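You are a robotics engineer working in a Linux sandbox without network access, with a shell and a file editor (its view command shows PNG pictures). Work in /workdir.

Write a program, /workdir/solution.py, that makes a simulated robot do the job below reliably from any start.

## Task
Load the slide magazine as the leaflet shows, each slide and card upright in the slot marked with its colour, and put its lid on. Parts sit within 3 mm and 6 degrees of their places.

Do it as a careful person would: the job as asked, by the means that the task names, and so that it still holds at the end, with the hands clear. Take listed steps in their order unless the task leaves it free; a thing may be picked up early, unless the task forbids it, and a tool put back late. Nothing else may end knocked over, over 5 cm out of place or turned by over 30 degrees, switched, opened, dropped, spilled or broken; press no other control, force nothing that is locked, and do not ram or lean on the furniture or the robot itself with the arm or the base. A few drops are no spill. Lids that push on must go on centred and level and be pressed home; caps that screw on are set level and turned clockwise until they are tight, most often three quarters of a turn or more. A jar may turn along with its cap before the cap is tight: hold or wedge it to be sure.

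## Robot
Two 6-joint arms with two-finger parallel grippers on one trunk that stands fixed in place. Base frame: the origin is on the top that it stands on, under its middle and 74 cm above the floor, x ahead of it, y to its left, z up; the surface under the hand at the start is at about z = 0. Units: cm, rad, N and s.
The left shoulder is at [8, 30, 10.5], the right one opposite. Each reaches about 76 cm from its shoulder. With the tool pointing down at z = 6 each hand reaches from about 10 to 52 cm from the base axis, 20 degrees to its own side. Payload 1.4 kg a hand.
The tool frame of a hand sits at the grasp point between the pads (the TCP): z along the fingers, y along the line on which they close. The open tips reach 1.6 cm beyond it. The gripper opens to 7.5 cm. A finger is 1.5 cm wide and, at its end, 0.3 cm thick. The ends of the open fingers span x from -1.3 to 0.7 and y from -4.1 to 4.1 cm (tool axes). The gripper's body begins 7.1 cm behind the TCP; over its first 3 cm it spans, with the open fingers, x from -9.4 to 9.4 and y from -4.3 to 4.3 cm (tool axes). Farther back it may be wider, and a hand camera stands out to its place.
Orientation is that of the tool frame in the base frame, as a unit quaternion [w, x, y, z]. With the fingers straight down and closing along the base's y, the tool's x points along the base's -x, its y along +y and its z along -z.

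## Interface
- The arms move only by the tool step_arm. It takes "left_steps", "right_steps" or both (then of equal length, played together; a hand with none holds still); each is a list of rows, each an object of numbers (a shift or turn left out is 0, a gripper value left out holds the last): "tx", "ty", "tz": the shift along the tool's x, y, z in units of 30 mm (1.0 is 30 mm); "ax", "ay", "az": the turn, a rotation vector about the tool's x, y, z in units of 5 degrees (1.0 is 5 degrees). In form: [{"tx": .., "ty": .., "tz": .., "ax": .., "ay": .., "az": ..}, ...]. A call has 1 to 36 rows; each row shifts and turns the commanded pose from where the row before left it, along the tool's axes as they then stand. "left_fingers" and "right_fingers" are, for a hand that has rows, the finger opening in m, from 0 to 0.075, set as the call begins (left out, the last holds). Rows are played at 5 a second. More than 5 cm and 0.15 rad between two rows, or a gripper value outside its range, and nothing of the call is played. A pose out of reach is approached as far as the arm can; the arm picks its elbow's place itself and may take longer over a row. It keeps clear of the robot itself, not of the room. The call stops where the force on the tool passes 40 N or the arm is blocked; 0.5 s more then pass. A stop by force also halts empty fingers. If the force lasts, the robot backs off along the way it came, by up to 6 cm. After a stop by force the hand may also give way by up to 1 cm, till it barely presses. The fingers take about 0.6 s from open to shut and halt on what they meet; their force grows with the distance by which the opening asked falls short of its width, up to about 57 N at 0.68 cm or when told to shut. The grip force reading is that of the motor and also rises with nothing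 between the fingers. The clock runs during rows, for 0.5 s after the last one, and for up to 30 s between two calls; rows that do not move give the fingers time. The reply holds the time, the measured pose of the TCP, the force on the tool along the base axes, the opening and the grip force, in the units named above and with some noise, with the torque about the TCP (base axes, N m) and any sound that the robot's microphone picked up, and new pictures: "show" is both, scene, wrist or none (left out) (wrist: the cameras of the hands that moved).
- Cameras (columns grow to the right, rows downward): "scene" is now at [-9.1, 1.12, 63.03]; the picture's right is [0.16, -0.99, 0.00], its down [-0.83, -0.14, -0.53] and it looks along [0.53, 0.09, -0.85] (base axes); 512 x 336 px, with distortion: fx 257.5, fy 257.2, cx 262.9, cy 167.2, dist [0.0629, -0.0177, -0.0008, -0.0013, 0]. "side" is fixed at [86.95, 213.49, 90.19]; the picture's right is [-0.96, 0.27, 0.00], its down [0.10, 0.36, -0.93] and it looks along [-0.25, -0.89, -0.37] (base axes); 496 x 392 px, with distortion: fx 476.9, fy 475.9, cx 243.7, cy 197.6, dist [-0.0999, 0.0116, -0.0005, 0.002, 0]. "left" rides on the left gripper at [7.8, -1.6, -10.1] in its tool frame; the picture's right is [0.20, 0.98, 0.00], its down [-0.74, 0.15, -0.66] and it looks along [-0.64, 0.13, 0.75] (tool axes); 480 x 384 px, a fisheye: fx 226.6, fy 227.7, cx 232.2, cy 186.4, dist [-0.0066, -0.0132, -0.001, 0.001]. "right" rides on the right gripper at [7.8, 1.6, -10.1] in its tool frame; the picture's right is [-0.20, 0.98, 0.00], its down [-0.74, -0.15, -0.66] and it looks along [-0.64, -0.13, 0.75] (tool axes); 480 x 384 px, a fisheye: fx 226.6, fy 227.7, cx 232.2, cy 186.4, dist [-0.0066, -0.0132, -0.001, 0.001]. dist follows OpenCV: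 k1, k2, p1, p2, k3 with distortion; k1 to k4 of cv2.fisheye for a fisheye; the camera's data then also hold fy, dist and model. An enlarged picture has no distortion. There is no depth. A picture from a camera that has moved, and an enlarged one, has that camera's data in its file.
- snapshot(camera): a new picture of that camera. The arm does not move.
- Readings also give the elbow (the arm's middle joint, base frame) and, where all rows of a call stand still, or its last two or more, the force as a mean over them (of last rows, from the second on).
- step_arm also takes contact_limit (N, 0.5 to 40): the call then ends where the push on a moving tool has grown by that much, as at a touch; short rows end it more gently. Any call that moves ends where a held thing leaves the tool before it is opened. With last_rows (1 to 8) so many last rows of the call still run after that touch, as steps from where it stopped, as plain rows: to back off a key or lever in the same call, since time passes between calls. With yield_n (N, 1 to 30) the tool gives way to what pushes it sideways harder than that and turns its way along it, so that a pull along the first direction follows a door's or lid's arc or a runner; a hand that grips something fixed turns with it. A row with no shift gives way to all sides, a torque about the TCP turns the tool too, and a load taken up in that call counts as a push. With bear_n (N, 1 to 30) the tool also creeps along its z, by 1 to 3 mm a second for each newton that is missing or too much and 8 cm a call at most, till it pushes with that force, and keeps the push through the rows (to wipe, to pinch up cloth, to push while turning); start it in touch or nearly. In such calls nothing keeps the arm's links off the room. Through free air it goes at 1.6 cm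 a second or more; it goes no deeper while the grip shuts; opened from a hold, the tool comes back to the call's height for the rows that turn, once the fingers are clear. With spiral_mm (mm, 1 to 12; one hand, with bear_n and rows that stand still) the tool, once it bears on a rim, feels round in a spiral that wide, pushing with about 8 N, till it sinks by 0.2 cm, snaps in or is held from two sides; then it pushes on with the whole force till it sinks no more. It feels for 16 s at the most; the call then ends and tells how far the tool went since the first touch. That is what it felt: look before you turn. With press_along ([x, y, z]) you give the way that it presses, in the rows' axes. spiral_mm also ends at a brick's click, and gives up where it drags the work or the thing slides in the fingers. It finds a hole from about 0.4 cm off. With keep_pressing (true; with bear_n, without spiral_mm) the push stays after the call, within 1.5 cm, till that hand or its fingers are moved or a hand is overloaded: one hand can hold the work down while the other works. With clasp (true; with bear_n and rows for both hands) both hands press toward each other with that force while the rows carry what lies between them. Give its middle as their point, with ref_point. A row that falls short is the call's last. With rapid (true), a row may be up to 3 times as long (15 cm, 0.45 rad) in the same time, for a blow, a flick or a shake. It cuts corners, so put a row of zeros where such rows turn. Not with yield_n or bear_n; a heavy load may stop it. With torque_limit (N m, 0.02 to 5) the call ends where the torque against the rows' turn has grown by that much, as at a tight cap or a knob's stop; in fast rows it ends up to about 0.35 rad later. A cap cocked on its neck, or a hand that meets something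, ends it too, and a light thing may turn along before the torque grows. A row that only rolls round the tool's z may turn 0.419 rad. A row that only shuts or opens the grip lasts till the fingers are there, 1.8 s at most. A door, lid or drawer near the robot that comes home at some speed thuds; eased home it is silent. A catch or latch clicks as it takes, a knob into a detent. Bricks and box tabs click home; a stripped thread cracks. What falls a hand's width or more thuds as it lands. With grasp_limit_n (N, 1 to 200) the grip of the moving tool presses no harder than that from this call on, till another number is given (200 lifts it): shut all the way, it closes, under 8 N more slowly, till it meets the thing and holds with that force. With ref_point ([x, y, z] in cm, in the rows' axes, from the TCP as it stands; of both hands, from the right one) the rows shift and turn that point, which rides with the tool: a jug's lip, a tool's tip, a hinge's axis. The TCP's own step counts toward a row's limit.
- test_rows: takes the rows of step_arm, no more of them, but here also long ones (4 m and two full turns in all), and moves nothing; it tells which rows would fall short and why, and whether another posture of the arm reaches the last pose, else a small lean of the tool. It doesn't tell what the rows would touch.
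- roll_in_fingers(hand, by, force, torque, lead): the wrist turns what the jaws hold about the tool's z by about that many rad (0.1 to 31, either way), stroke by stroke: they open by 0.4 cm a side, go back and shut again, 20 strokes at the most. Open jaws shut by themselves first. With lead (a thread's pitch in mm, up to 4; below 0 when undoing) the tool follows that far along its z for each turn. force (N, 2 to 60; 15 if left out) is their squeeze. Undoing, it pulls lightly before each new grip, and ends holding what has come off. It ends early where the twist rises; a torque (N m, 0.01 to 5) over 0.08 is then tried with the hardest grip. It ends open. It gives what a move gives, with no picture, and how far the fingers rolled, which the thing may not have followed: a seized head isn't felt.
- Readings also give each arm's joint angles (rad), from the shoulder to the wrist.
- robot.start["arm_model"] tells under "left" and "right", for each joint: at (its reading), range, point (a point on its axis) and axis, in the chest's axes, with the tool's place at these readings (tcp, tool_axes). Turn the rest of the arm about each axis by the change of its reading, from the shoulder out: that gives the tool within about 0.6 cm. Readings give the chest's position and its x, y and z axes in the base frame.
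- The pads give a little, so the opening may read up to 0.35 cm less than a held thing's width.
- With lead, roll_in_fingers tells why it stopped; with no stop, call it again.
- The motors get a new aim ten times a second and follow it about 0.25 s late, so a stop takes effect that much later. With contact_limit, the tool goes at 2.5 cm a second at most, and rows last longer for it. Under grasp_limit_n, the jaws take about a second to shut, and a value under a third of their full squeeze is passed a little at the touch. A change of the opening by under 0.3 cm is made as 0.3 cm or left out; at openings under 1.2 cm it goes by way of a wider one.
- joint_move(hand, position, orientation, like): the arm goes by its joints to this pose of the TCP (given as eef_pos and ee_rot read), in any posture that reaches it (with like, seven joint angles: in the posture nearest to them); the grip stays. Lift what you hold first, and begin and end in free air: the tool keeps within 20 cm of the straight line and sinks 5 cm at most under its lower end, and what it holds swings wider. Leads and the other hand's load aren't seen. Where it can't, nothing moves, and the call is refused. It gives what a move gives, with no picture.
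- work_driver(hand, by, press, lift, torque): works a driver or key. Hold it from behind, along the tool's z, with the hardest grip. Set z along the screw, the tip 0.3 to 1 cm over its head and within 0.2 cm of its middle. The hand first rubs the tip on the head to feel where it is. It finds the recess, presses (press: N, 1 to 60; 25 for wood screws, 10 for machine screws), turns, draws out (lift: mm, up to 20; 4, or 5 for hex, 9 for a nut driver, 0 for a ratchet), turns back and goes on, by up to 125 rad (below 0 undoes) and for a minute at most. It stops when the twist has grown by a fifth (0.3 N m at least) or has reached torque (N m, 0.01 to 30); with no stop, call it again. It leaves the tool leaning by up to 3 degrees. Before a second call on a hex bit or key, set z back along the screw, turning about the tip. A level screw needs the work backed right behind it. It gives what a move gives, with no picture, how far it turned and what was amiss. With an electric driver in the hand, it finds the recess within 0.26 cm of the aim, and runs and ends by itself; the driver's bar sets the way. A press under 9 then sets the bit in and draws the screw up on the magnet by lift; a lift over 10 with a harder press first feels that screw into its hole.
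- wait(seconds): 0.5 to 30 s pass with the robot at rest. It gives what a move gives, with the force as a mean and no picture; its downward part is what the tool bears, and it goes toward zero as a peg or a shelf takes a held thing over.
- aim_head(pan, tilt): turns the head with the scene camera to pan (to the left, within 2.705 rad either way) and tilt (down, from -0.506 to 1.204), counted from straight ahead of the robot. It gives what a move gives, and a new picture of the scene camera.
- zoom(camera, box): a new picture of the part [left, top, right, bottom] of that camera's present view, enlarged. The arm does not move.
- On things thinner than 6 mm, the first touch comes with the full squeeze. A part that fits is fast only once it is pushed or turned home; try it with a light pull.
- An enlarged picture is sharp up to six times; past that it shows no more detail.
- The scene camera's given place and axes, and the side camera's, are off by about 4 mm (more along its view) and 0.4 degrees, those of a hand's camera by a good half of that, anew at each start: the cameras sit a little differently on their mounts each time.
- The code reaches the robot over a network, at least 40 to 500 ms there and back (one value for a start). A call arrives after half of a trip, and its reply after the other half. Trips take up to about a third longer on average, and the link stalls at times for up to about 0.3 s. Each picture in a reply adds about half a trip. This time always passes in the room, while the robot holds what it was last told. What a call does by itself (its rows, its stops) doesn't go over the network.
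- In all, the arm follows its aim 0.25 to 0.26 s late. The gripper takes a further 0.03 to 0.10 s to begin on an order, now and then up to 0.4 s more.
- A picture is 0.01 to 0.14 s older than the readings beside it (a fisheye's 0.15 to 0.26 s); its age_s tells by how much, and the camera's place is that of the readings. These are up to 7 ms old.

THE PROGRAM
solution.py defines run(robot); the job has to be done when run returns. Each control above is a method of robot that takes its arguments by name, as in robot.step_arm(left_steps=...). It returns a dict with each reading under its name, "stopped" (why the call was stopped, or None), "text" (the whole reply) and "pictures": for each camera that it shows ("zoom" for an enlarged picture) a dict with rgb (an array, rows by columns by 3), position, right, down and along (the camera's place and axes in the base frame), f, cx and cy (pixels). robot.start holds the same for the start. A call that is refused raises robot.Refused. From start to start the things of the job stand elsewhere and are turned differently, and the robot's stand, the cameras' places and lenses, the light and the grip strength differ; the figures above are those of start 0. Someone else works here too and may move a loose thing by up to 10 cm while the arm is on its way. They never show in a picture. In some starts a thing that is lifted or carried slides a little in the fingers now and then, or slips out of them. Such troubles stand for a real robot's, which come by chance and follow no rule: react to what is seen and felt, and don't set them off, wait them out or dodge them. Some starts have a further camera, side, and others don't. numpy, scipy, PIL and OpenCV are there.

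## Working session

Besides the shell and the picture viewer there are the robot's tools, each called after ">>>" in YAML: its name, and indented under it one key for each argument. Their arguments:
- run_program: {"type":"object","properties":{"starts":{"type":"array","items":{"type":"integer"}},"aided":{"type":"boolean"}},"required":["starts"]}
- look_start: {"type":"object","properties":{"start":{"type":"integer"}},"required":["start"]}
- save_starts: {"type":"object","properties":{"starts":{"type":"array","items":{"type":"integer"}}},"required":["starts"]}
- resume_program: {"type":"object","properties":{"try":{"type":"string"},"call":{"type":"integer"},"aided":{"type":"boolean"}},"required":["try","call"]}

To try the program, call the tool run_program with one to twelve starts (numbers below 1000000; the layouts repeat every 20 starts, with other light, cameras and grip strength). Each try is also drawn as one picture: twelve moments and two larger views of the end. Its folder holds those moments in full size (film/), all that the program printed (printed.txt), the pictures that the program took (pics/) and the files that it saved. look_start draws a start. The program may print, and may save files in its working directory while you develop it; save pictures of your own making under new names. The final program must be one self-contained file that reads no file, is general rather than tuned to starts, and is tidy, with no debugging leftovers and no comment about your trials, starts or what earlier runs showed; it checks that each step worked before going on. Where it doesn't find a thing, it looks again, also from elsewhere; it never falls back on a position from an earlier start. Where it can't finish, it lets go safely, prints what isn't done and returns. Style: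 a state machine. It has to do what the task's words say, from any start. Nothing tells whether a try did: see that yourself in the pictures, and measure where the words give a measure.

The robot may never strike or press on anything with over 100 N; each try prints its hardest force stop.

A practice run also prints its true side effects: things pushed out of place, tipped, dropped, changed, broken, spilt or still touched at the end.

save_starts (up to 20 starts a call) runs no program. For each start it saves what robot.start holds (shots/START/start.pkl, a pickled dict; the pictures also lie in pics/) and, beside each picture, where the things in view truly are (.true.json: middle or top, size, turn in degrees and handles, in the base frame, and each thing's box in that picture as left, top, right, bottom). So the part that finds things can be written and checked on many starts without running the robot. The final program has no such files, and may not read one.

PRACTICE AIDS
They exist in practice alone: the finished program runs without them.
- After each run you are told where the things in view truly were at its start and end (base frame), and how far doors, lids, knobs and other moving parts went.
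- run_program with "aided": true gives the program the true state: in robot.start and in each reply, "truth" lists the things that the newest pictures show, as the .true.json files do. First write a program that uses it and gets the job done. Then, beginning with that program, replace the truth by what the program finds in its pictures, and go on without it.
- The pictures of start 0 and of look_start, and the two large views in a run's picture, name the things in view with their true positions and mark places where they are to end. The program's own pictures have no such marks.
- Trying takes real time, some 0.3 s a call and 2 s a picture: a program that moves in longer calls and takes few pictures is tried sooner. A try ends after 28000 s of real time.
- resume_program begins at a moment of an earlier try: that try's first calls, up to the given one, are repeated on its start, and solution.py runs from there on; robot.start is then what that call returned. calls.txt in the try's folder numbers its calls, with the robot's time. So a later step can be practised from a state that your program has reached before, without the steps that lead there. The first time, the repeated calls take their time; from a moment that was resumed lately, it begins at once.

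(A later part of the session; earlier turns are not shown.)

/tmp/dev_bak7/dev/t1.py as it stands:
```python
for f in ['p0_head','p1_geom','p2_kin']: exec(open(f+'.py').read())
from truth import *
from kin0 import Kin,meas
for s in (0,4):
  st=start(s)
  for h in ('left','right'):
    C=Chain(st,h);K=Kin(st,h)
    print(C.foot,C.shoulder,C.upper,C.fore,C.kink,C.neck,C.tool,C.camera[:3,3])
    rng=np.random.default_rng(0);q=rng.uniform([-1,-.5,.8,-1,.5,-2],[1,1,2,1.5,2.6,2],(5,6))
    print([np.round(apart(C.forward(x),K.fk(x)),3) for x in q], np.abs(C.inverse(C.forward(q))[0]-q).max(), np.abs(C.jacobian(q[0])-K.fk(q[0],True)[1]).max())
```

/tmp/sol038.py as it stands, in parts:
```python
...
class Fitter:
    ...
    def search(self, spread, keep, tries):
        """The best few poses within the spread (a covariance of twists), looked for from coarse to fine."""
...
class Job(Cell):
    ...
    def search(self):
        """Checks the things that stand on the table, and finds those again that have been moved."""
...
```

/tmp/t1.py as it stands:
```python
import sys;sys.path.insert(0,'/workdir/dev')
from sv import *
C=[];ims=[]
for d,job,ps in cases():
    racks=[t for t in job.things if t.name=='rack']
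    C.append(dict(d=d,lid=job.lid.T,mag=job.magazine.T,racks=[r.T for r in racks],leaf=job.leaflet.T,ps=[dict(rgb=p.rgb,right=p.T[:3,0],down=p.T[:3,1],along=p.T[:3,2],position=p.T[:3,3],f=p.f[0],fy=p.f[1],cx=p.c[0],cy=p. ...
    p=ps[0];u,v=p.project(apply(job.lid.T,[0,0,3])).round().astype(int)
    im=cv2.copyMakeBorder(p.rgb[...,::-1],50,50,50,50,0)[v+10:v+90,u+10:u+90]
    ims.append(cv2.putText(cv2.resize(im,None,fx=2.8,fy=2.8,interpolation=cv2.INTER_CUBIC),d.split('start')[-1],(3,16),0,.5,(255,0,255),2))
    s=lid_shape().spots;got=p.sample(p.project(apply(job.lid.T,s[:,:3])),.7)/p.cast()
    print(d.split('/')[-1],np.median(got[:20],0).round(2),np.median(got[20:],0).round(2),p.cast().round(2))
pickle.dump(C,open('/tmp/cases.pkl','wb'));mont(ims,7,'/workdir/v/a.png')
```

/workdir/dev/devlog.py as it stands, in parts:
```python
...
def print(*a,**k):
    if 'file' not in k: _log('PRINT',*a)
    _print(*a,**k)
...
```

```bash
cd /workdir/dev; cat p7_cell.py; cat devlog.py; cat b.sh mall.sh show.sh cp.py t1.py
```

```text
# ---------------------------------------------------------------- the work place

STANDING = spread_of([1.2, 1.2, 0.01], [0.03, 0.03, 6])
JOSTLED = spread_of([0.08, 0.08, 0], [0, 0, 0.4])
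IN_GROOVE = carried(spread_of([0.16, 0.03, 0.02], [0.7, 0.3, 0.4]), shift(0, 0, 2))
CRUISE, BACK_WALL, REACH = 7.8, 33, 70
PARKED, LOOKOUT = np.array([[0.0, -0.45, 1.35, 0.9, np.pi / 2, 0.0], [0.0, -0.2, 1.6, 1.42, np.pi / 2, 0.0]])
DOWNWARD = [R for R in Rotation.random(3000, 0).as_matrix() if R[2, 2] < -0.62]
POST = [Box.spanning((-5.2, -5.2, 0), (5.2, 5.2, 5.5)), Box(pose(turn([0, -0.2, 0]), (-6, 0, 32)), (2.6, 2.6, 33))]


def berth(radius, other):
    """The room that is kept between two balls of different arms; it is least between their fingertips."""
    return 0.35 * (radius + other)


class Cell:
    """The robot and the things round it: looking at them, and moving between them."""

    def __init__(self, robot):
        self.robot, self.belief, self.things, self.leaflet = robot, Belief(), [], None
        self.head, self.overview, self.random = Head(robot, self.belief), None, np.random.default_rng(0)
        self.arms = [Arm(robot, hand, self.belief) for hand in ("left", "right")]

    def other(self, arm):
        return self.arms[1 - self.arms.index(arm)]

    def hiding(self, viewer, shown):
        """The boxes, in the camera's frame, that may hide the things to be shown."""
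        boxes = [box for thing in self.things if thing not in shown for box in thing.boxes()]
        if viewer is self.head:
            balls = [ball for arm in self.arms for ball in zip(*arm.balls(arm.q))]
            boxes += [Box(shift(*centre), [0.8 * radius] * 3) for centre, radius in balls if radius > 2]
        else:
            boxes += [box for arm in self.arms if arm is viewer or arm.held in shown for box in arm.boxes()]
        back = inv(viewer.eye)
        return [box.at(back).grown(-0.02) for box in boxes]

    def outline(self, thing):
        """The shape to look for, and the things in it; a rack counts with its slides."""
        slides = [other for other in self.things if other.holder is thing and thing.name == "rack"]
        return loaded(thing.shape, [(s.name, s.local) for s in slides]) if slides else thing.shape, [thing] + slides

    def see(self, viewer, picture, thing, least, doubt=None):
        """Learns from a picture where a thing is, which may have moved within doubt; tells whether it was there."""
        sight = viewer.keys + thing.keys, lambda: inv(viewer.eye) @ thing.T
        (T, _, spread), (shape, shown) = self.belief.expect(*sight), self.outline(thing)
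        fitter = Fitter(picture, shape, T, self.hiding(viewer, shown))
        match = fitter.find(spread)
        away = untwist(inv(T) @ match.T)
        unlikely = away @ np.linalg.solve(spread, away) > 30
        if doubt is not None:
            moved = fitter.find(spread + doubt)
            away = untwist(inv(T) @ moved.T)
            lead = -0.05 if unlikely else max(0.07, 0.015 * away @ np.linalg.solve(spread + doubt, away))
            if moved.score > max(least, match.score - 0.03) and moved.merit > match.merit + lead:
                if apart(T, moved.T)[0] > 4 * max(1, viewer.doubt):
                    return False
                self.belief.loosen(thing, 2 * doubt)
                match = moved
        if match.score > least:
            self.belief.learn(*sight, match)
        return match.score > least

    def on_table(self, points):
        """Whether the first view of the table showed its top at these points."""
        uv = self.overview.project(points * [1, 1, 0])
        shades = self.overview.sample(uv) / self.overview.cast() / TOP
        return self.overview.inside(uv).all() and (np.ptp(shades, axis=1) < 0.22 * shades.mean(1)).all()

    def solids(self, things):
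        """The boxes of the robot's trunk and of these things."""
        feet = [Box(shift(*arm.chain.foot), (4.2, 4.2, 7)) for arm in self.arms]
        return POST + feet + [box for thing in things for box in thing.boxes()]

    def obstacles(self, arm, things):
        boxes = self.solids([thing for thing in things if thing.holder is not arm])
        if self.leaflet:
            wall = Box.spanning((-90, BACK_WALL, 0), (90, 60, 120)).at(self.leaflet.T)
            boxes += [box.grown(0.8) for box in self.leaflet.boxes()] + [wall]
        return boxes

    def clearance(self, arm, q, things=(), floor=0.0, opening=None, alone=False):
        """The least gap (cm) round the arm at these joint angles; the upper arm's foot is left out."""
        centres, radii = arm.balls(q, opening)
        own, own_radii = centres[..., :5, :], radii[:5]
        centres, radii = centres[..., 2:, :], radii[2:]
        gaps = centres[..., 2] - floor
        low, high = centres.reshape(-1, 3).min(0) - 9, centres.reshape(-1, 3).max(0) + 9
        for box in self.obstacles(arm, things):
            corners = box.corners()
            if (corners.max(0) > low).all() and (corners.min(0) < high).all():
                gaps = np.minimum(gaps, box.distance(centres))
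        other = self.other(arm)
        for centre, radius in zip(*other.balls(PARKED if alone else other.q)):
            if (centre > low - radius).all() and (centre < high + radius).all():
                gaps = np.minimum(gaps, np.linalg.norm(centres - centre, axis=-1) - radius - berth(radius, radii))
        inner = np.linalg.norm(centres[..., 11:, None, :] - own[..., None, :, :], axis=-1) - own_radii - 2.2
        gaps[..., 11:] = np.minimum(gaps[..., 11:], inner.min(-1))
        return (gaps - radii).min(-1)

    def free(self, arm, T):
        q, room = arm.solve(T)
        return room > 0.05 and self.clearance(arm, q, self.things) > 0.3

    def route(self, arm, goal, opening):
        """A short joint path to the goal that keeps, where it can, above all that stands on the table."""
        start, random = arm.q, np.random.default_rng(0)

        def gaps(path):
            return np.array([25 * arm.room(path), self.clearance(arm, path, self.things, opening=opening),
                             self.clearance(arm, path, floor=CRUISE, opening=opening)])

        def judge(vias):
            way = np.array([start, *vias, goal])
            path = np.vstack([np.linspace(a, b, 2 + int(np.abs(b - a).max() / 0.05))[:-1] for a, b in zip(way, way[1:])]
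                             + [goal])
            away = np.abs(path[:, None] - [start, goal]).max(-1)
            wanted = np.minimum(1.2, (ends[:, None] - 0.3 + np.multiply.outer([5, 6, 3], away)).min(-1))
            lack = np.maximum(wanted - gaps(path), 0).max(1)
            return lack @ [5, 5, 1] + 2 * np.linalg.norm(np.diff(way, axis=0), axis=1).sum(), lack, vias, path

        ends = gaps(np.array([start, goal]))
        cost, lack, vias, path = judge(np.linspace(start, goal, 5)[[1, 3]])
        for attempt in range(400):
            if not lack.any():
                break
            upward = np.array([0, -0.5, 0, -0.2, 0, 0]) * (attempt % 2)
            aside = random.normal(size=6) * [0.2, 0.4, 0.5, 0.6, 0.4, 0.2] + upward
            trial = judge(vias + np.outer(random.choice([0, 1, 1], 2), aside) * random.uniform(0.2, 1) ** 2)
            if trial[0] < cost:
                cost, lack, vias, path = trial
        if lack[:2].max() > 0.6 or ends[:2, 1].min() < -0.5:
            raise Trouble(f"the {arm.hand} arm finds no free way")
        return path

    def travel(self, arm, goal, opening=None):
        if not arm.in_step:
            arm.sync()
        arm.follow(self.route(arm, goal, opening), opening=opening)

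    def park(self, *arms):
        for arm in arms:
            if np.abs(PARKED - arm.q).max() > 0.2:
                self.travel(arm, PARKED)

    def lookouts(self):
        """Brings one camera after another to a view of the table."""
        for pan in (0, 0.7, -0.7):
            self.head.aim(pan, 1.0)
            yield self.head
        for arm in self.arms:
            for swing in (-0.9, 0, 0.9):
                if self.clearance(arm, LOOKOUT + swing * SWING, self.things) > 3:
                    self.travel(arm, LOOKOUT + swing * SWING)
                    yield arm
            self.park(arm)

    def vacant(self, viewer, points, things):
        """Whether these points lie outside the things and aren't hidden by an arm."""
        return np.all([seen(apply(inv(viewer.eye), points), self.hiding(viewer, self.things))]
                      + [thing.boxes()[0].distance(points) > 2 for thing in things], axis=0)

    def seek(self, name, shape, avoid, margin=3.3, yaw=6):
        """Looks for a thing from one place after another, and gives its pose."""
        for viewer in self.lookouts():
            picture, eye, leads = viewer.picture(), viewer.eye, []
            spread = spread_of([1.5, 1.5, viewer.doubt], [viewer.doubt, viewer.doubt, yaw])
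            for T in sweep(picture, eye, shape, lambda points: self.vacant(viewer, points, avoid), 6, margin):
                match = Fitter(picture, shape, inv(eye) @ T).find(spread, keep=1, tries=1000)
                leads.append((match.merit, levelled(eye @ match.T)))
            for _, T in sorted(leads, key=lambda lead: -lead[0])[:3]:
                if not viewer.faces(T):
                    continue
                close = viewer.picture(apply(T, shape.corners() * 1.15))
                ways = [Fitter(close, shape, inv(viewer.eye) @ T @ F).find(spread) for F in (np.eye(4), HALF_TURN)]
                best = max(ways, key=lambda m: m.merit)
                if best.score > 0.45 and best.colour > 0.4:
                    T = levelled(viewer.eye @ best.T)
                    self.park(*self.arms)
                    return T
        raise Trouble(f"the {name} isn't in sight")

    def viewpoints(self, arm, place):
        """Joint angles at which the hand points at a place from above, and the directions from there to its camera."""
        poses = np.array([pose(R, place - back * R[:, 2]) for R in DOWNWARD for back in (14, 20)])
        (q, room), ways = arm.solve(poses), (poses @ arm.lens)[:, :3, 3] - place
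        ways /= np.linalg.norm(ways, axis=1, keepdims=True)
        good = (room > 0.12) & (ways[:, 2] > 0.6) & (self.clearance(arm, q, self.things, 6, 7.5, alone=True) > 2)
        good &= apply(inv(self.leaflet.T), arm.balls(q)[0])[..., 1].max(1) < BACK_WALL - 13
        return q[good], ways[good]

    def round_about(self, place):
        """Brings the head's camera, then that of the nearer hand, to views of a place from different sides."""
        self.park(*self.arms)
        yield self.head
        views = {arm: self.viewpoints(arm, place) for arm in self.arms}
        arm = max(views, key=lambda arm: len(views[arm][0]) * (1 + 2 * arm.tuned))
        (q, ways), used = views[arm], [self.head.eye[:3, 3] - place]
        for _ in range(min(4, len(q))):
            alike = (ways @ np.transpose(used) / np.linalg.norm(used, axis=1)).max(1)
            best = np.argmin(alike + 0.03 * np.abs(q - arm.q).max(1))
            used.append(ways[best])
            self.travel(arm, q[best], 7.5)
            arm.distrust()
            yield arm

    def berths(self, part):
        """The poses in which a part may stand in other things, each with that thing."""
        return [(holder.T @ T, holder) for holder in self.things for T in part.berths.get(holder.name, ())]

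    def in_reach(self, place):
        near = min(np.hypot(*(place - arm.chain.foot)[:2]) for arm in self.arms)
        return near < REACH and apply(inv(self.leaflet.T), place)[1] < BACK_WALL - 8

    def scan(self, part, place, radius):
        """How surely a lost part rests within a radius of a place, and its pose there."""
        place, others, views = np.r_[place[:2], 2], [thing for thing in self.things if thing is not part], []
        for viewer in self.round_about(place):
            picture = viewer.picture(place + radius * grid([-0.8, 0.8], [-0.8, 0.8], [0]))
            for thing in others:
                if not thing.holder and thing.boxes()[0].distance(place) < radius:
                    self.see(viewer, picture, thing, 0.35)
            board = [box.at(inv(viewer.eye)) for box in self.leaflet.boxes()]
            views.append(View(picture, viewer.eye, self.hiding(viewer, [part]) + board))
        ground = Ground(place, self.solids(others), part.shape)
        berths = np.array([T for T, _ in self.berths(part) if np.linalg.norm(T[:3, 3] - place) < radius + 2])
        finds = [Scanner(part.shape, face, views, ground).find(stance, berths, radius) for stance, face in part.stances]
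        return max(((sureness * self.in_reach(T[:3, 3]), T) for sureness, T in finds), key=lambda find: find[0])

    def seek_lost(self, part):
        """Looks for a part where it was lost and then farther off; gives its pose if it was found."""
        finds, radius = [], 8 + part.shape.corners().max()
        ring = part.lost + about(2, np.arange(6) * np.pi / 3)[:, 0] * 1.5 * radius
        for place in [part.lost, *filter(self.in_reach, ring)]:
            sureness, T = self.scan(part, place, radius)
            if sureness > 0.06 and (sureness < 0.25 or np.hypot(*(T[:2, 3] - place[:2])) > 0.7 * radius):
                finds.append(self.scan(part, T[:3, 3], 0.65 * radius))
            finds.append((sureness, T))
            sureness, T = max(finds, key=lambda find: find[0])
            if sureness > 0.14:
                break
        return T if sureness > 0.07 else None

    def lay(self, part, T):
        """Takes a part to rest at about the pose T: in a berth or flat on the table, if it nearly does."""
        stances = [stance @ way for stance, face in part.stances for way in face.turns]
        rests = self.berths(part) + [(levelled(T @ inv(stance)) @ stance, None) for stance in stances]
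        rest, holder = min(rests, key=lambda rest: np.hypot(*apart(rest[0], T) * np.array([1, 4])))
        if (np.array(apart(rest, T)) > (0.7, 0.14)).any():
            part.put(T, spread_of(0.3, 3))
        elif holder:
            part.put(inv(holder.T) @ rest, 4 * IN_GROOVE, holder)
        else:
            part.put(rest, carried(spread_of([0.3, 0.3, 0.05], [1, 1, 3]), pose(rest[:3, :3])))


# ---- dev logging
import time, pickle as _pickle, os as _os, traceback as _tb, io as _io
np.set_printoptions(suppress=True,linewidth=170)
_D=dict(n=0,clock=0,truth=None,fits=[],k=0)
def _log(*a):
    with open('log.txt','a') as f: print(f"[{_D['n']} {_D['clock']:.0f}s]",*a,file=f)
def _vec(T): return np.round(np.r_[T[:3,3],np.degrees(turn_of(T[:3,:3]))],2)
def _mr(v): return np.round(np.array(v)*1000).astype(int)
class _Rec:
    def __init__(s,robot): s._r=robot;s.start=robot.start;s.Refused=robot.Refused
    def __getattr__(s,name):
        f=getattr(s._r,name)
        def call(**kw):
            try: r=f(**kw)
            except s.Refused as e: _log('REFUSED',name,e);raise
            _D['n']+=1;_D['clock']=r.get('clock',_D['clock'])
            if r.get('truth'): _D['truth']=r['truth']
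            if r.get('stopped'): _log('STOPPED',name,r['stopped'])
            t=[l for l in (r.get('text') or '').split('\n') if 'sound' in l or 'heard' in l]
            if t: _log('SOUND',t)
            _D['last']=r
            return r
        return call
class _P(_pickle.Pickler):
    def persistent_id(s,o):
        if isinstance(o,_Rec): return 'robot'
        if isinstance(o,type) and globals().get(o.__name__) is o and o.__module__==Job.__module__: return o.__name__
class _U(_pickle.Unpickler):
    def persistent_load(s,k): return _D['robot'] if k=='robot' else globals()[k]
def _dump(o,f):
    def red(x): return (_new,(type(x),),x.__dict__)
    with open(f,'wb') as h: _P(h).dump(o)
_print=print
def print(*a,**k):
    if 'file' not in k: _log('PRINT',*a)
    _print(*a,**k)
_see=Cell.see;_find=Fitter.find
def _s(self,viewer,picture,thing,*a,**kw):
    _D['ctx']=(self,viewer,thing)
    try: return _see(self,viewer,picture,thing,*a,**kw)
    finally: _D['ctx']=None
Cell.see=_s
def _f(F,S,*a,**kw):
    t=time.process_time();m=_find(F,S,*a,**kw)
    if not _D.get('ctx'): return m
    self,viewer,thing=_D['ctx'];_D['k']+=1;w='W' if getattr(F,'used',0) else ' ';F.used=1;d=untwist(inv(F.T)@m.T)
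    _log(f"  #{_D['k']} {w} {thing.name:8s} s={m.score:.2f} c={m.colour:.2f} n={F.pieces(m.T)[0][:,12].sum():.0f} d={_vec(inv(F.T)@m.T)} sd={np.round(np.sqrt(np.diag(S))[:3],2)} x2={d@np.linalg.solve(S,d):.0f}")
    _os.makedirs('fits',exist_ok=True);kids=self.outline(thing)[1][1:]
    np.savez(f"fits/{_D['k']:04d}",n=_D['n'],name=thing.name,T=F.T,S=S,fit=m.T,score=m.score,eye=viewer.eye,held=thing.holder is viewer,
        kids=[o.name for o in kids],kidT=[o.local for o in kids],hide=np.array([np.r_[b.T.ravel(),b.half] for b in F.hiding]))
    return m
Fitter.find=_f
_nudge=Arm.nudge
def _n(self,T,point,*a,**kw):
    e=lambda:np.round(np.r_[apply(self.T,point)-apply(T,point),np.degrees(turn_of(self.T[:3,:3]@T[:3,:3].T))],2)
    b,q,l=e(),self.read,self.aim-self.read;r=_nudge(self,T,point,*a,**kw)
    _log('    nudge',b,'->',e(),_mr(self.read-q),'lag',_mr(l),_mr(self.aim-self.read),self.reply.get(self.hand+'_ft_force'));return r
Arm.nudge=_n
_pic=Arm.picture
def _p(self,*a):
    T=self.T;r=_pic(self,*a);d=self.T[:3,3]-T[:3,3]
    if np.abs(d).max()>.12: _log('    creep',np.round(d,2))
    return r
Arm.picture=_p
_dip=Arm.dip
def _d(self,point,down):
    j=_D['job'];p=j.plan;e=lambda:np.round(np.r_[p.offset(),_vec(inv(p.placing()@p.part.local)@p.part.T)[3:]],2) if p.seat is not None else np.round(self.T[:3,3],2)
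    b,q,l=e(),self.read,self.aim-self.read;r=_dip(self,point,down)
    _log(f'    dip {down:.2f}',b,'->',e(),_mr(self.read-q),'lag',_mr(l),_mr(self.aim-self.read),_mr(self.lag[:,1]),self.reply.get(self.hand+'_ft_force'));return r
Arm.dip=_d
def _state(name):
    f=getattr(Job,name)
    def g(self,*a,**kw):
        p=self.plan;info=''
        if p:
            info=f'{p.arm.hand} {p.part.name} op={p.arm.opening}'
            if name=='approach': info+=f' grip={_vec(p.grip.T)} cost={p.cost:.2f} q={np.round(p.arm.solve(p.taking())[0],2)}'
            if name=='offer': info+=f' taker={_vec(p.then.grip.T)} w={p.then.grip.width} up={p.then.grip.upright} at={_vec(p.seat)} cost={p.cost:.2f} q={np.round(p.arm.solve(p.placing())[0],2)} {np.round(p.then.arm.solve(p.seat@p.then.grip.T)[0],2)}'
            elif p.seat is not None and (p.part.holder is p.arm or p.part.holder is p.base): info+=f' off={_vec(inv((p.base.T if p.base else np.eye(4))@p.seat)@p.part.T)}'
        if name=='choose' and p and p.part.status=='done': info+=' DONE'
        _log(name.upper(),info)
        if name=='choose' and _D.get('save',True):
            for o in [self.head.wide,self.overview]+[a.wide for a in self.arms]: o.blurs={}
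            for a_ in self.arms: a_.reply={k:v for k,v in a_.reply.items() if k!='pictures'}
            _os.makedirs('cp',exist_ok=True);_dump(self,f"cp/{_D['n']}.pkl")
        if name in _HOOKS: 
            r=_HOOKS[name](self)
            if r is not None: return r or None
        return f(self,*a,**kw)
    setattr(Job,name,g)
_HOOKS={};_RESUME=None
for _s in STATES if 'STATES' in globals() else 'survey identify choose tune approach grasp carry align insert release recover retrieve inspect search press finish tap tilt set_down offer take_over'.split():
    if hasattr(Job,_s): _state(_s)
def run(robot):
    r=_D['robot']=_Rec(robot);t=time.process_time()
    try:
        if _RESUME:
            job=_U(open(_RESUME,'rb')).load();_D['n']=int(_RESUME.split('/')[-1][:-4]);Job.start=lambda self:self.choose
        else: job=Job(r)
        _D['job']=job;job.run()
    except Exception: _log(_tb.format_exc());print(_tb.format_exc()[-600:])
    _log('TRUTH',_D['truth'])
    _log('END cpu',time.process_time()-t)
_sbc=sort_by_colour
def sort_by_colour(m):
    r=_sbc(m);_log('    colours',r[0].tolist(),round(r[1],2),[len(x) for x in m]);return r
_route=Cell.route
def _r(self,arm,goal,opening):
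    t=time.process_time();p=_route(self,arm,goal,opening);t=time.process_time()-t
    _log(f'    route {t:.1f}s len {np.linalg.norm(np.diff(p,axis=0),axis=1).sum():.2f}/{np.linalg.norm(p[0]-p[-1]):.2f} floor {self.clearance(arm,p,floor=CRUISE,opening=opening)[[0,-1]].round(1)} {self.clearance(arm,p,floor=CRUISE,opening=opening).min():.1f} things {self.clearance(arm,p,self.things,opening=opening).min():.1f}')
    return p
Cell.route=_r
_play=Arm.play
def _pl(self,wanted,**o):
    try: return _play(self,wanted,**o)
    finally:
        r,h=self.reply,self.hand
        with open('wrench.txt','a') as f: _print(_D['n'],int(h=='left'),int(self.in_step),*np.round(np.r_[self.aim,self.read,r.get(h+'_mean force',[np.nan]*3),r[h+'_ft_force'],r[h+'_wrist_torque'],self.way],4),file=f)
Arm.play=_pl
#!/bin/bash
cd /workdir/dev; cat p[0-9]*.py devlog.py "$@" > ../solution.py
#!/bin/bash
# mock over layouts; one line each
cd /workdir/dev
one(){ MOCKDIR=/tmp/mock$1 python3 mock.py $1 > /tmp/mock$1.out 2>&1; echo "$1: $(grep -c SET_DOWN /tmp/mock$1/log.txt) stops; $(grep APPROACH /tmp/mock$1/log.txt | python3 -c "
import sys,re
o=[]
for l in sys.stdin:
    w=l.split();g=[float(x) for x in re.search(r'grip=\[(.*?)\]',l)[1].split()];c=float(re.search(r'cost=(\S+)',l)[1])
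    e=w[4]!='lid' and abs(g[3])>60 and abs(g[4])>60
    o.append(w[3][0]+('E' if e else '')+(f'({w[4][:3]} {c:.1f})' if c>2.5 else ''))
print(' '.join(o))") $(tail -3 /tmp/mock$1.out | tr '\n' ' ' | cut -c1-200)"; }
export -f one
printf '%s\n' "$@" | xargs -P2 -I{} bash -c 'one {}'
#!/bin/bash
# show.sh run start from to [exclude]
awk -F'[][ ]' -v a=$3 -v b=$4 '$2>=a && $2<=b' /workdir/runs/$(printf %03d $1)_start$2/log.txt | grep -v -E "route|creep${5:+|$5}" | sed 's/  */ /g; s/ sd=.*x2/ x2/; s/ lag .*\] \[/ [/; s/\[ /[/g' | cut -c1-${W:-140}
"""load a checkpoint with the current code"""
import sys,os,pickle,numpy as np,glob
def load(path):
    G={'__name__':'sol'};src=''.join(open(f).read() for f in sorted(glob.glob('/workdir/dev/p[0-9]*.py')));exec(compile(src,'solution.py','exec'),G)
    class U(pickle.Unpickler):
        def persistent_load(s,k): return None if k=='robot' else G[k]
    return G,U(open(path,'rb')).load()
np.set_printoptions(suppress=True,linewidth=170,precision=2)
from cp import *
for c in (147,199,269):
    G,j=load(f'/workdir/runs/038_start5009/cp/{c}.pkl')
    if c==147: j.plan=G['best_plan'](j,j.parts[4])
    p=j.plan;a=p.arm;others=[t for t in j.things if t is not p.part]
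    for h in (6,3.7,2.7,2,1.0):
        T=p.placing(h);q,room=a.solve(T);print(c,h,'room',room.round(2),'gap',j.clearance(a,q,others,opening=5).round(2),'cam',(T@a.lens)[:3,3],'tilt',np.degrees(np.arccos(-T[2,2])).round())
```

```bash
cd /workdir/dev; export OMP_NUM_THREADS=1; python3 t1.py; sed -n 1,110p p4_kit.py
```

```text
147 6 room 0.68 gap 5.23 cam [ 31.85 -20.31  10.03] tilt 65.0
147 3.7 room 0.61 gap 2.99 cam [ 31.85 -20.31   7.73] tilt 65.0
147 2.7 room 0.59 gap 2.06 cam [ 31.85 -20.31   6.73] tilt 65.0
147 2 room 0.57 gap 1.44 cam [ 31.85 -20.31   6.03] tilt 65.0
147 1.0 room 0.55 gap 0.74 cam [ 31.85 -20.31   5.03] tilt 65.0
199 6 room 0.35 gap 1.71 cam [ 32.78 -18.9    5.45] tilt 84.0
199 3.7 room 0.31 gap -0.32 cam [ 32.78 -18.9    3.15] tilt 84.0
199 2.7 room 0.3 gap -0.89 cam [ 32.78 -18.9    2.15] tilt 84.0
199 2 room 0.29 gap -0.95 cam [ 32.78 -18.9    1.45] tilt 84.0
199 1.0 room 0.22 gap -1.86 cam [ 32.78 -18.9    0.45] tilt 84.0
269 6 room 0.37 gap 2.22 cam [ 32.76 -18.94   5.98] tilt 84.0
269 3.7 room 0.33 gap 0.11 cam [ 32.76 -18.95   3.68] tilt 84.0
269 2.7 room 0.31 gap -0.62 cam [ 32.76 -18.95   2.68] tilt 84.0
269 2 room 0.3 gap -0.91 cam [ 32.76 -18.95   1.98] tilt 84.0
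269 1.0 room 0.28 gap -1.32 cam [ 32.76 -18.95   0.98] tilt 84.0

# ---------------------------------------------------------------- the kit

ORDER = ("brown", "grey", "pink", "green", "purple", "orange", "card",
         "black", "teal", "red", "white", "blue", "yellow", "card")
PALETTE = {name: np.array(rgb) / 255 for name, rgb in {
    "brown": (112, 62, 42), "grey": (140, 140, 140), "pink": (232, 125, 165), "green": (50, 135, 50),
    "purple": (110, 55, 145), "orange": (245, 120, 35), "card": (228, 195, 125), "black": (52, 52, 50),
    "teal": (40, 170, 155), "red": (205, 45, 42), "white": (235, 232, 222), "blue": (50, 75, 175),
    "yellow": (240, 205, 35)}.items()}
PLATE, WALL, LABEL = np.array([0.76, 0.74, 0.69]), np.array([0.62, 0.59, 0.5]), np.array([0.82, 0.2, 0.19])
WOOD, TOP, TINT = np.array([0.42, 0.22, 0.13]), np.array([0.85, 0.78, 0.42]), np.array([0.62, 0.65, 0.52])
PAPER, BLACK = np.array([0.88, 0.85, 0.75]), np.array([0.13, 0.13, 0.13])
SHADES = np.linspace(-1, 0.4, 15)[:, None]

DECK, FLOOR, LEDGE, RIM = 1.62, 1.6, 2.6, 3.81
SLIDE = np.array([2.5, 0.15, 2.5])
GROOVES = ((-3.3, 0.8), (3.3, 2.0))
SEATS = [shift(x, y, z + SLIDE[2]) for (y, z), xs in zip(GROOVES, ((-12, -4, 4, 12), (-8, 0, 8))) for x in xs]
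LID_SEAT = shift(0, 0.8, LEDGE)


def slot(k):
    """Where the middle of a slide is, in the magazine's frame, when it stands in slot k."""
    return shift(0, 5.99 - 0.8 * k, FLOOR + SLIDE[2])


def magazine_shape():
    """x runs along the slots, y from the label to the far end."""
    s = Shape([Box.spanning((-5.4, -8.25, 0), (5.4, 8.25, DECK)), Box.spanning((-3.38, -5.62, 0), (3.38, 7.18, LEDGE)),
               Box.spanning((-2.95, -5.19, 0), (2.95, 6.77, 3.42)),
               *[Box.spanning((x - 0.03, -5.0, 0), (x + 0.03, 6.6, RIM)) for x in (-2.75, 2.75)],
               *[Box.spanning((-2.75, y - 0.03, 0), (2.75, y + 0.03, RIM)) for y in (-5.0, 6.6)]])
    s.sticker(-2.99, 2.99, -7.91, -6.0, DECK, LABEL - PLATE)
    s.paint(grid(np.linspace(-2.7, 2.7, 7), [-7.7, -6.25], [DECK]), LABEL)
    s.paint(grid([-4.8, -3.8, 3.8, 4.8], [-7.5, -6.5, -5.5, 7.0, 7.7], [DECK]), PLATE)
    s.paint(grid([-2.4, 0, 2.4], np.linspace(-4, 6, 5), [3.6]), WALL)
    for side in (-1, 1):
        for k, name in enumerate(ORDER):
            y = slot(k)[1, 3]
            s.sticker(*sorted((side * 3.57, side * 5.08)), y - 0.35, y + 0.35, DECK, PALETTE[name] - PLATE)
            s.paint(grid(side * np.array([3.95, 4.4, 4.85]), [y], [DECK]), PALETTE[name])
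            if k:
                crest = (side * 2.03, y + 0.4, 3.75)
                s.line(crest, (side * 2.6, *crest[1:]), 0.4)
                for flank in (y + 0.18, y + 0.62):
                    s.line((crest[0], flank, 3.42), (side * 2.6, flank, 3.42), 0.3)
                    s.line((crest[0], flank, 3.42), crest, 0.3)
        for x, z in ((3.38, LEDGE), (2.94, 3.65), (2.75, RIM)):
            s.line((side * x, -5, z), (side * x, 6.6, z), 0.5)
    for y in (-5.62, 7.18):
        s.line((-3.2, y, LEDGE), (3.2, y, LEDGE), 0.3)
    return s


def rack_shape():
    """x runs along the two grooves; the one at +y is a step higher."""
    s = Shape([Box.spanning((-15, -4.5, 0), (15, 4.5, 0.8), WOOD), Box.spanning((-15, 2.13, 0.8), (15, 4.5, 2.0), WOOD),
               *[Box.spanning((-15, y + side * 0.21, z), (15, y + side * 0.96, z + 1.2), WOOD)
                 for y, z in GROOVES for side in (-1, 1)]], TOP)
    for box in s.boxes:
        s.outline(box, 0.7, 1.5, axes=[0])
        s.outline(box, 1.0, 0.8, axes=[1, 2])
    along = np.linspace(-14, 14, 15)
    for y, z in ((-3.9, 2.0), (-1.2, 0.8), (1.0, 0.8), (2.7, 3.2), (3.9, 3.2)):
        s.paint(grid(along, [y], [z]), WOOD)
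    s.paint(grid(along, [-5.6, 5.6], [0]), TOP)
    s.paint(grid([-16.5, 16.5], [-3, 0, 3], [0]), TOP)
    return s


def slide_shape(name):
    """x runs along the top edge and y through the faces."""
    colour = PALETTE.get(name, WOOD + 0.1)
    tab = [Box.spanning((-1.25, -0.15, 2.5), (1.25, 0.15, 3.4), colour)] * (name == "card")
    s = PlainShape([Box(np.eye(4), SLIDE, colour)] + tab)
    for box in s.boxes:
        trimmed = box.grown(-0.012)
        s.outline(trimmed, 0.5, 0.6, axes=[0, 2])
        s.outline(trimmed, 2.0, axes=[1])
    window = Box(shift(0, 0, 1.05), (2.05, 0, 0.7)) if tab else Box(np.eye(4), (1.765, 0, 1.21))
    along = np.linspace(-2.35, 2.35, 20)
    s.paint(grid(along, [0], [2.5]), colour, UP)
    for side in (-1, 1):
        s.paint(grid([2.5 * side], [0], along), colour, (side, 0, 0))
        for frame in (grid(along[::2], [0.15 * side], [-2, 2.1]), grid([-2.22, 2.22], [0.15 * side], along[3:-3:2])):
            s.paint(frame, colour, (0, side, 0))
        s.outline(window.at(shift(0, 0.15 * side)), 0.15, axes=[0])
        s.outline(window.at(shift(0, 0.15 * side)), 0.3, axes=[2])
    return s


def loaded(rack, slides):
    """The shape of a rack with slides in it; each is a name and a pose."""
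    s = Shape(rack.boxes, TOP)
    s.edges, s.spots = rack.edges, rack.spots
    for name, T in slides:
        s.add(slide_shape(name), T)
        if name in PALETTE:
            frame = np.vstack([grid([-2.1, 2.1], [-0.15, 0.15], [0, 1, 2]), grid([-1, 0, 1], [-0.15, 0.15], [2]),
                               grid([-2.5, 2.5], [0], [0, 1, 2]), grid([-2, -1.5, 1.5, 2], [0], [2.5])])
            s.paint(apply(T, frame), 0.85 * PALETTE[name])
    return s


def lid_shape():
    """A hood with a bar on top."""
    s = Shape([Box.spanning((-3.3, -6.35, 0), (3.3, 6.35, 5.6)), Box.spanning((-0.6, -2.48, 5.6), (0.6, 2.48, 7.18))])
    for box in s.boxes:
        s.outline(box)
```

```bash
cd /workdir/dev; for s in 4718 4906; do grep -n "Trouble" ../runs/038_start$s/log.txt; done; ls ../runs | tail -20
```

```text
636:[411 749s] PRINT Trouble: the card doesn't go in
280:[194 352s] PRINT Trouble: the purple slide doesn't go in
036_start13
036_start2
036_start4
036_start6
037_start4
038_start4210
038_start4312
038_start4414
038_start4515
038_start4616
038_start4718
038_start4802
038_start4906
038_start5009
038_start5111
038_start5213
038_start5317
039_start5213
040_start4117
040_start5213
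```

```bash
cd /workdir/dev; awk -F'[][ ]' '$2>=370 && $2<=432' ../runs/038_start4718/log.txt | grep -v -E "route|creep|#" | sed 's/  */ /g; s/\[ /[/g' | cut -c1-200; echo; awk -F'[][ ]' '$2>=155 && $2<=215' ../runs/038_start4906/log.txt | grep -v -E "route|creep|#" | sed 's/  */ /g; s/\[ /[/g' | cut -c1-200
```

```text
[370 688s] INSPECT left yellow op=0.82 off=[0. 0. 0. 0. 0. 0.]
[373 689s] CHOOSE left yellow op=0.82 off=[-0.02 0.01 -0. -0.29 -0.04 0.01] DONE
[373 689s] APPROACH left card op=0.82 grip=[0.6 0. 3.16 175.73 0. -38.96] cost=0.79 q=[-0.31 0.43 1.55 0.81 1.83 0.61]
[377 699s] GRASP left card op=2.41
[378 702s] nudge [0.14 0.06 0.46 0.44 -0.8 -0.34] -> [-0.01 0.03 -0.26 -0.07 0.16 -0.17] [-2 17 0 2 -3 3] lag [-5 32 6 -7 11 -4] [-1 25 5 16 9 14] [0.0, -0.6, -0.1]
[381 707s] CARRY left card op=0.24 off=[-30.69 -11.07 6.69 -0.51 1.18 11.33]
[384 712s] ALIGN left card op=0.24 off=[0.18 -1.48 6.33 -0.55 -1.3 0.56]
[387 716s] INSERT left card op=0.24 off=[0.01 0.01 2.43 0.75 0.21 0.12]
[388 720s] dip 0.70 [0. 0.04 2.43 0.75 0.21 0.12] -> [-0.01 -0.1 2.15 0.29 0.06 0.02] [-2 5 6 -4 -1 -4] lag [-1 16 13 -17 11 6] [1 40 -1 -3 8 9] [-14 20] [-1.8, 0.8, 5.6]
[391 724s] ALIGN left card op=0.24 off=[-0.01 0.05 3.88 0.35 -0. 0.11]
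[394 726s] INSERT left card op=0.24 off=[0.03 0.09 2.45 1.07 0.22 -0.2 ]
[395 730s] dip 0.73 [0.02 0.13 2.45 1.07 0.22 -0.2 ] -> [0.07 0.03 2.12 0.5 -0.04 -0.34] [-1 8 3 -3 -3 -4] lag [0 22 6 -10 11 10] [1 37 1 -4 9 8] [-14 20] [-1.2, 0.5, 4.0]
[398 733s] ALIGN left card op=0.24 off=[0.07 0.07 3.84 0.63 -0.04 -0.07]
[401 736s] INSERT left card op=0.24 off=[0.02 0.07 2.54 0.78 0.26 0.08]
[402 739s] dip 0.82 [0.01 0.11 2.54 0.78 0.26 0.08] -> [-0.02 -0.04 2.14 -0.01 0. 0.07] [-3 12 2 -2 -2 -4] lag [-3 16 15 -21 10 4] [1 37 3 -5 8 8] [-14 20] [-2.1, -0.2, 4.0]
[405 742s] ALIGN left card op=0.24 off=[-0.03 0. 3.83 0.32 0.04 0.04]
[408 745s] INSERT left card op=0.24 off=[-0.05 0.05 2.39 0.89 0.22 -0.04]
[409 749s] dip 0.67 [-0.06 0.09 2.4 0.89 0.22 -0.04] -> [-0.08 0.03 2.13 0.54 0.26 -0.27] [0 5 5 -6 1 -4] lag [1 19 7 -12 4 9] [0 39 -1 0 3 9] [-14 20] [-1.8, 0.8, 4.3]
[411 749s] PRINT Trouble: the card doesn't go in
[411 749s] RECOVER left card op=0.24 off=[-0.05 0.04 2.14 0.43 0.32 -0.1 ]
[414 758s] SEARCH left card op=0.24 off=[-12.36 -6.52 38.8 19.65 48.52 -40.99]
[418 758s] CHOOSE left card op=0.24 off=[-12.43 -6.42 38.78 19.72 48.47 -41.03]
[418 758s] CARRY left card op=0.24 off=[-12.43 -6.42 38.78 19.72 48.47 -41.03]
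[421 768s] ALIGN left card op=0.24 off=[-0.2 -1.4 6.67 -0.26 -0.28 0.66]
[425 776s] nudge [0.1 -0.07 -0.02 0.09 0.14 0.29] -> [0.04 0.08 -0.03 0.15 0.33 -0.21] [-4 -4 4 -3 -3 -14] lag [0 7 21 -20 13 2] [4 11 1 -5 9 -11] [-0.6, 1.0, 1.0]
[425 776s] INSERT left card op=0.24 off=[-0.1 0.06 2.47 0.68 0.07 -0.21]
[426 778s] dip 0.74 [-0.11 0.09 2.47 0.68 0.07 -0.21] -> [-0.11 -0.12 1.58 -1.14 -0.2 -0.19] [0 33 0 -1 2 0] lag [4 11 1 -5 9 -11] [1 11 1 -4 5 -5] [-13 16] [-0.7, 0.4, 0.4]
[427 780s] nudge [-0.01 0.16 0.5 0.69 0.93 -0.19] -> [-0.02 0.09 0.02 0.88 1.34 0.78] [2 18 0 -1 0 21] lag [1 11 1 -4 5 -5] [4 13 1 -3 5 21] [-1.3, 1.5, 1.9]
[429 780s] RELEASE left card op=0.24 off=[-0. 0.06 1.08 -1.68 -0.27 0.78]
[431 785s] INSPECT left card op=0.88 off=[0. 0. 0. 0. 0. 0.]

[156 295s] CARRY left purple op=0.23 off=[-30.24 -1.77 6.63 -0.63 -0.43 -175.62]
[159 303s] ALIGN left purple op=0.23 off=[-0.25 1.39 6.58 0.05 0.19 -0.21]
[163 311s] nudge [0.14 0.35 0.1 0.1 -0.03 0.43] -> [0.01 0.12 0.1 0.12 -0.04 0.06] [7 -1 1 0 1 1] lag [10 21 10 -13 16 10] [12 12 2 -6 8 4] [0.0, 0.0, 0.9]
[164 312s] nudge [0.01 0.12 0.1 0.12 -0.04 0.06] -> [0.01 0.09 0.09 -0.04 -0.04 0.34] [-1 0 0 0 -3 5] lag [12 12 2 -6 8 4] [4 11 2 -6 -14 11] [0.8, -0.9, 1.3]
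[164 312s] INSERT left purple op=0.23 off=[0.09 0. 2.75 -1.02 -0.38 0.34]
[165 314s] dip 1.11 [-0.11 0.04 2.75 -1.02 -0.38 0.34] -> [-0.05 -0.09 2.01 -0.01 0.02 0.33] [0 18 2 -2 0 0] lag [4 11 2 -6 -14 11] [4 33 0 -4 -6 5] [-18 21] [-1.1, 0.5, 2.0]
[168 318s] ALIGN left purple op=0.23 off=[0.06 0.07 3.63 0.07 -0.02 0.37]
[172 324s] nudge [0.07 0.08 0.02 0.05 -0.11 0.05] -> [0.06 0.17 0.01 0.14 -0.03 -0.18] [-2 -1 1 -1 -1 -6] lag [9 21 8 -10 16 10] [6 11 2 -4 -16 -8] [0.2, 1.0, -0.1]
[173 325s] nudge [0.06 0.17 0.01 0.14 -0.03 -0.18] -> [-0.06 -0.06 -0.03 -0.47 0.25 -0.23] [0 -1 1 -1 -12 1] lag [6 11 2 -4 -16 -8] [4 11 1 -4 -12 12] [0.4, 0.6, 0.5]
[173 325s] INSERT left purple op=0.23 off=[-0.04 -0.07 2.63 -1.16 0.13 -0.22]
[174 327s] dip 1.00 [0.04 0.12 2.63 -1.16 0.13 -0.22] -> [0.02 -0.02 2.05 -0.33 0.42 -0.12] [-2 15 1 -1 1 0] lag [4 11 1 -4 -12 12] [5 34 0 -3 -7 5] [-18 21] [-0.8, -0.2, 4.2]
[177 331s] ALIGN left purple op=0.23 off=[-0.07 -0.02 3.7 -0.35 0.43 -0.2 ]
[181 336s] nudge [0.07 0.15 0.01 0.31 0.1 0.07] -> [0.07 0.19 -0.01 0.25 0.12 0.11] [-2 -1 2 -1 -3 -1] lag [8 16 14 -16 11 10] [5 12 2 -5 -17 5] [-0.5, 1.1, 0.7]
[182 338s] nudge [0.07 0.19 -0.01 0.25 0.12 0.11] -> [-0.05 -0.01 -0.04 -0.28 0.43 0.02] [0 0 0 0 -11 0] lag [5 12 2 -5 -17 5] [4 11 2 -5 -14 13] [0.5, 0.2, 1.0]
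[182 338s] INSERT left purple op=0.23 off=[0. -0.05 2.62 -0.89 0.14 0.02]
[183 340s] dip 0.98 [0.01 0.09 2.62 -0.89 0.14 0.02] -> [0.05 0. 2.07 -0.15 0.39 -0.01] [1 13 2 -2 1 0] lag [4 11 2 -5 -14 13] [3 34 0 -3 -7 5] [-18 21] [-0.8, -0.1, 4.8]
[186 344s] ALIGN left purple op=0.23 off=[-0.03 0.05 3.71 0.02 0.35 0.01]
[190 349s] nudge [0.03 0.12 0.02 0.14 0.16 0.13] -> [0.07 0.14 0.05 0.11 0.09 0.17] [-1 -1 0 -1 -1 0] lag [9 17 15 -18 15 9] [5 12 5 -6 -16 13] [0.4, 0.0, 1.9]
[191 350s] nudge [0.07 0.14 0.05 0.11 0.09 0.17] -> [-0.05 0.01 -0. -0.36 0.43 0.14] [-1 0 1 1 -10 0] lag [5 12 5 -6 -16 13] [5 11 4 -6 -13 5] [0.5, -0.5, 0.5]
[191 350s] INSERT left purple op=0.23 off=[0.02 -0.03 2.66 -0.95 0.19 0.14]
[192 352s] dip 1.03 [-0.01 0.07 2.66 -0.95 0.19 0.14] -> [-0.04 -0.05 2.05 -0.18 0.48 0.14] [-2 14 3 -4 0 -2] lag [5 11 4 -6 -13 5] [6 35 1 -3 -6 7] [-18 21] [-1.9, 0.4, 4.8]
[194 352s] PRINT Trouble: the purple slide doesn't go in
[194 352s] RECOVER left purple op=0.23 off=[-0.09 -0.03 2.08 -0.22 0.52 0.06]
[197 362s] SEARCH left purple op=0.23 off=[6.3 14.81 39.09 -18.4 -50.77 -37.73]
[201 362s] CHOOSE left purple op=0.23 off=[6.26 14.76 39.11 -18.4 -50.81 -37.73]
[201 362s] CARRY left purple op=0.23 off=[6.26 14.76 39.11 -18.4 -50.81 -37.73]
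[204 375s] ALIGN left purple op=0.23 off=[0.19 1.52 6.35 0.58 0.1 0.31]
[208 382s] nudge [0.17 -0.07 0.06 0.1 0. -0.1 ] -> [0.07 0.04 0.06 0.16 0.11 0.38] [-1 -1 1 5 1 8] lag [6 11 22 -20 14 11] [5 11 4 14 7 9] [0.1, 0.3, 0.9]
[208 382s] INSERT left purple op=0.23 off=[0.1 -0.09 2.72 -0.77 -0.39 0.38]
[209 385s] dip 1.09 [-0.12 0.12 2.72 -0.77 -0.39 0.38] -> [-0.08 -0.01 1.95 0.35 -0.06 0.38] [1 20 1 -1 2 0] lag [5 11 4 14 7 9] [3 28 2 7 5 5] [-17 19] [0.1, 0.8, 2.3]
[210 387s] dip 0.74 [-0.08 -0.01 1.95 0.35 -0.06 0.38] -> [-0.1 -0.13 1.36 1.21 0.18 0.4 ] [-1 16 1 -1 1 0] lag [3 28 2 7 5 5] [4 23 2 7 4 5] [-17 19] [-0.7, 0.7, 0.7]
[211 388s] dip 0.36 [-0.1 -0.13 1.36 1.21 0.18 0.4 ] -> [-0.1 -0.13 0.91 1.67 0.36 0.41] [0 12 1 -4 0 0] lag [4 23 2 7 4 5] [4 21 1 10 4 5] [-17 19] [-1.3, 1.2, 0.2]
[213 388s] RELEASE left purple op=0.23 off=[0.08 -0.03 0.91 1.62 0.35 0.37]
[215 393s] INSPECT left purple op=0.87 off=[0. 0. 0. 0. 0. 0.]
```

```bash
cd /workdir/dev; cat > st1.py <<'E'
import re,glob,sys,numpy as np
np.set_printoptions(suppress=True,linewidth=170,precision=2)
rows=[];seq={}
for f in sorted(sum([glob.glob(f'../runs/{r}_start*/log.txt') for r in sys.argv[1:]],[])):
    L=open(f).read().split('\n');cur=None
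    for l in L:
        m=re.match(r'\[(\d+) \d+s\] (\w+) (left|right) (\w+)',l)
        if m:
            if m[2]=='APPROACH':
                g=[float(x) for x in re.search(r'grip=\[(.*?)\]',l)[1].split()];q=[float(x) for x in re.search(r'q=\[(.*?)\]',l)[1].split()]
            if cur is not None:
                off=re.search(r'off=\[(.*?)\]',l)
                cur['ok']=m[2] in('RELEASE','PRESS');cur['after']=[float(x) for x in off[1].split()] if off else None;rows.append(cur);cur=None
            if m[2]=='INSERT' and m[4]!='lid': cur=dict(f=f.split('/')[2],n=int(m[1]),hand=m[3],name=m[4],dips=[],g=g,before=[float(x) for x in re.search(r'off=\[(.*?)\]',l)[1].split()])
        elif cur is not None and ' dip ' in l:
            v=[[float(x) for x in s.split()] for s in re.findall(r'\[([^\[\]s]*)\]',l)];cur['dips'].append(v)
n=0;hist={}
for r in rows:
    n+=1
    if r['ok']: hist[n]=hist.get(n,0)+1;n=0
print(hist)
import collections
print(collections.Counter(r['name'] for r in rows if not r['ok']))
print(collections.Counter(r['f'] for r in rows if not r['ok']))
for r in rows:
    if not r['ok'] and r['dips']:
        d=r['dips'][-1];print(r['f'][9:],r['n'],r['hand'][0],r['name'],len(r['dips']),'at',np.array(d[1]),'lag',int(d[4][1]),int(d[5][1]),'F',d[6],'after',np.array(r['after'][:3]))
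E
python3 st1.py 038
```

```text
Traceback (most recent call last):
  File "/workdir/dev/st1.py", line 16, in <module>
    v=[[float(x) for x in s.split()] for s in re.findall(r'\[([^\[\]s]*)\]',l)];cur['dips'].append(v)
        ~~~~~^^^
ValueError: could not convert string to float: '-0.6,'
```

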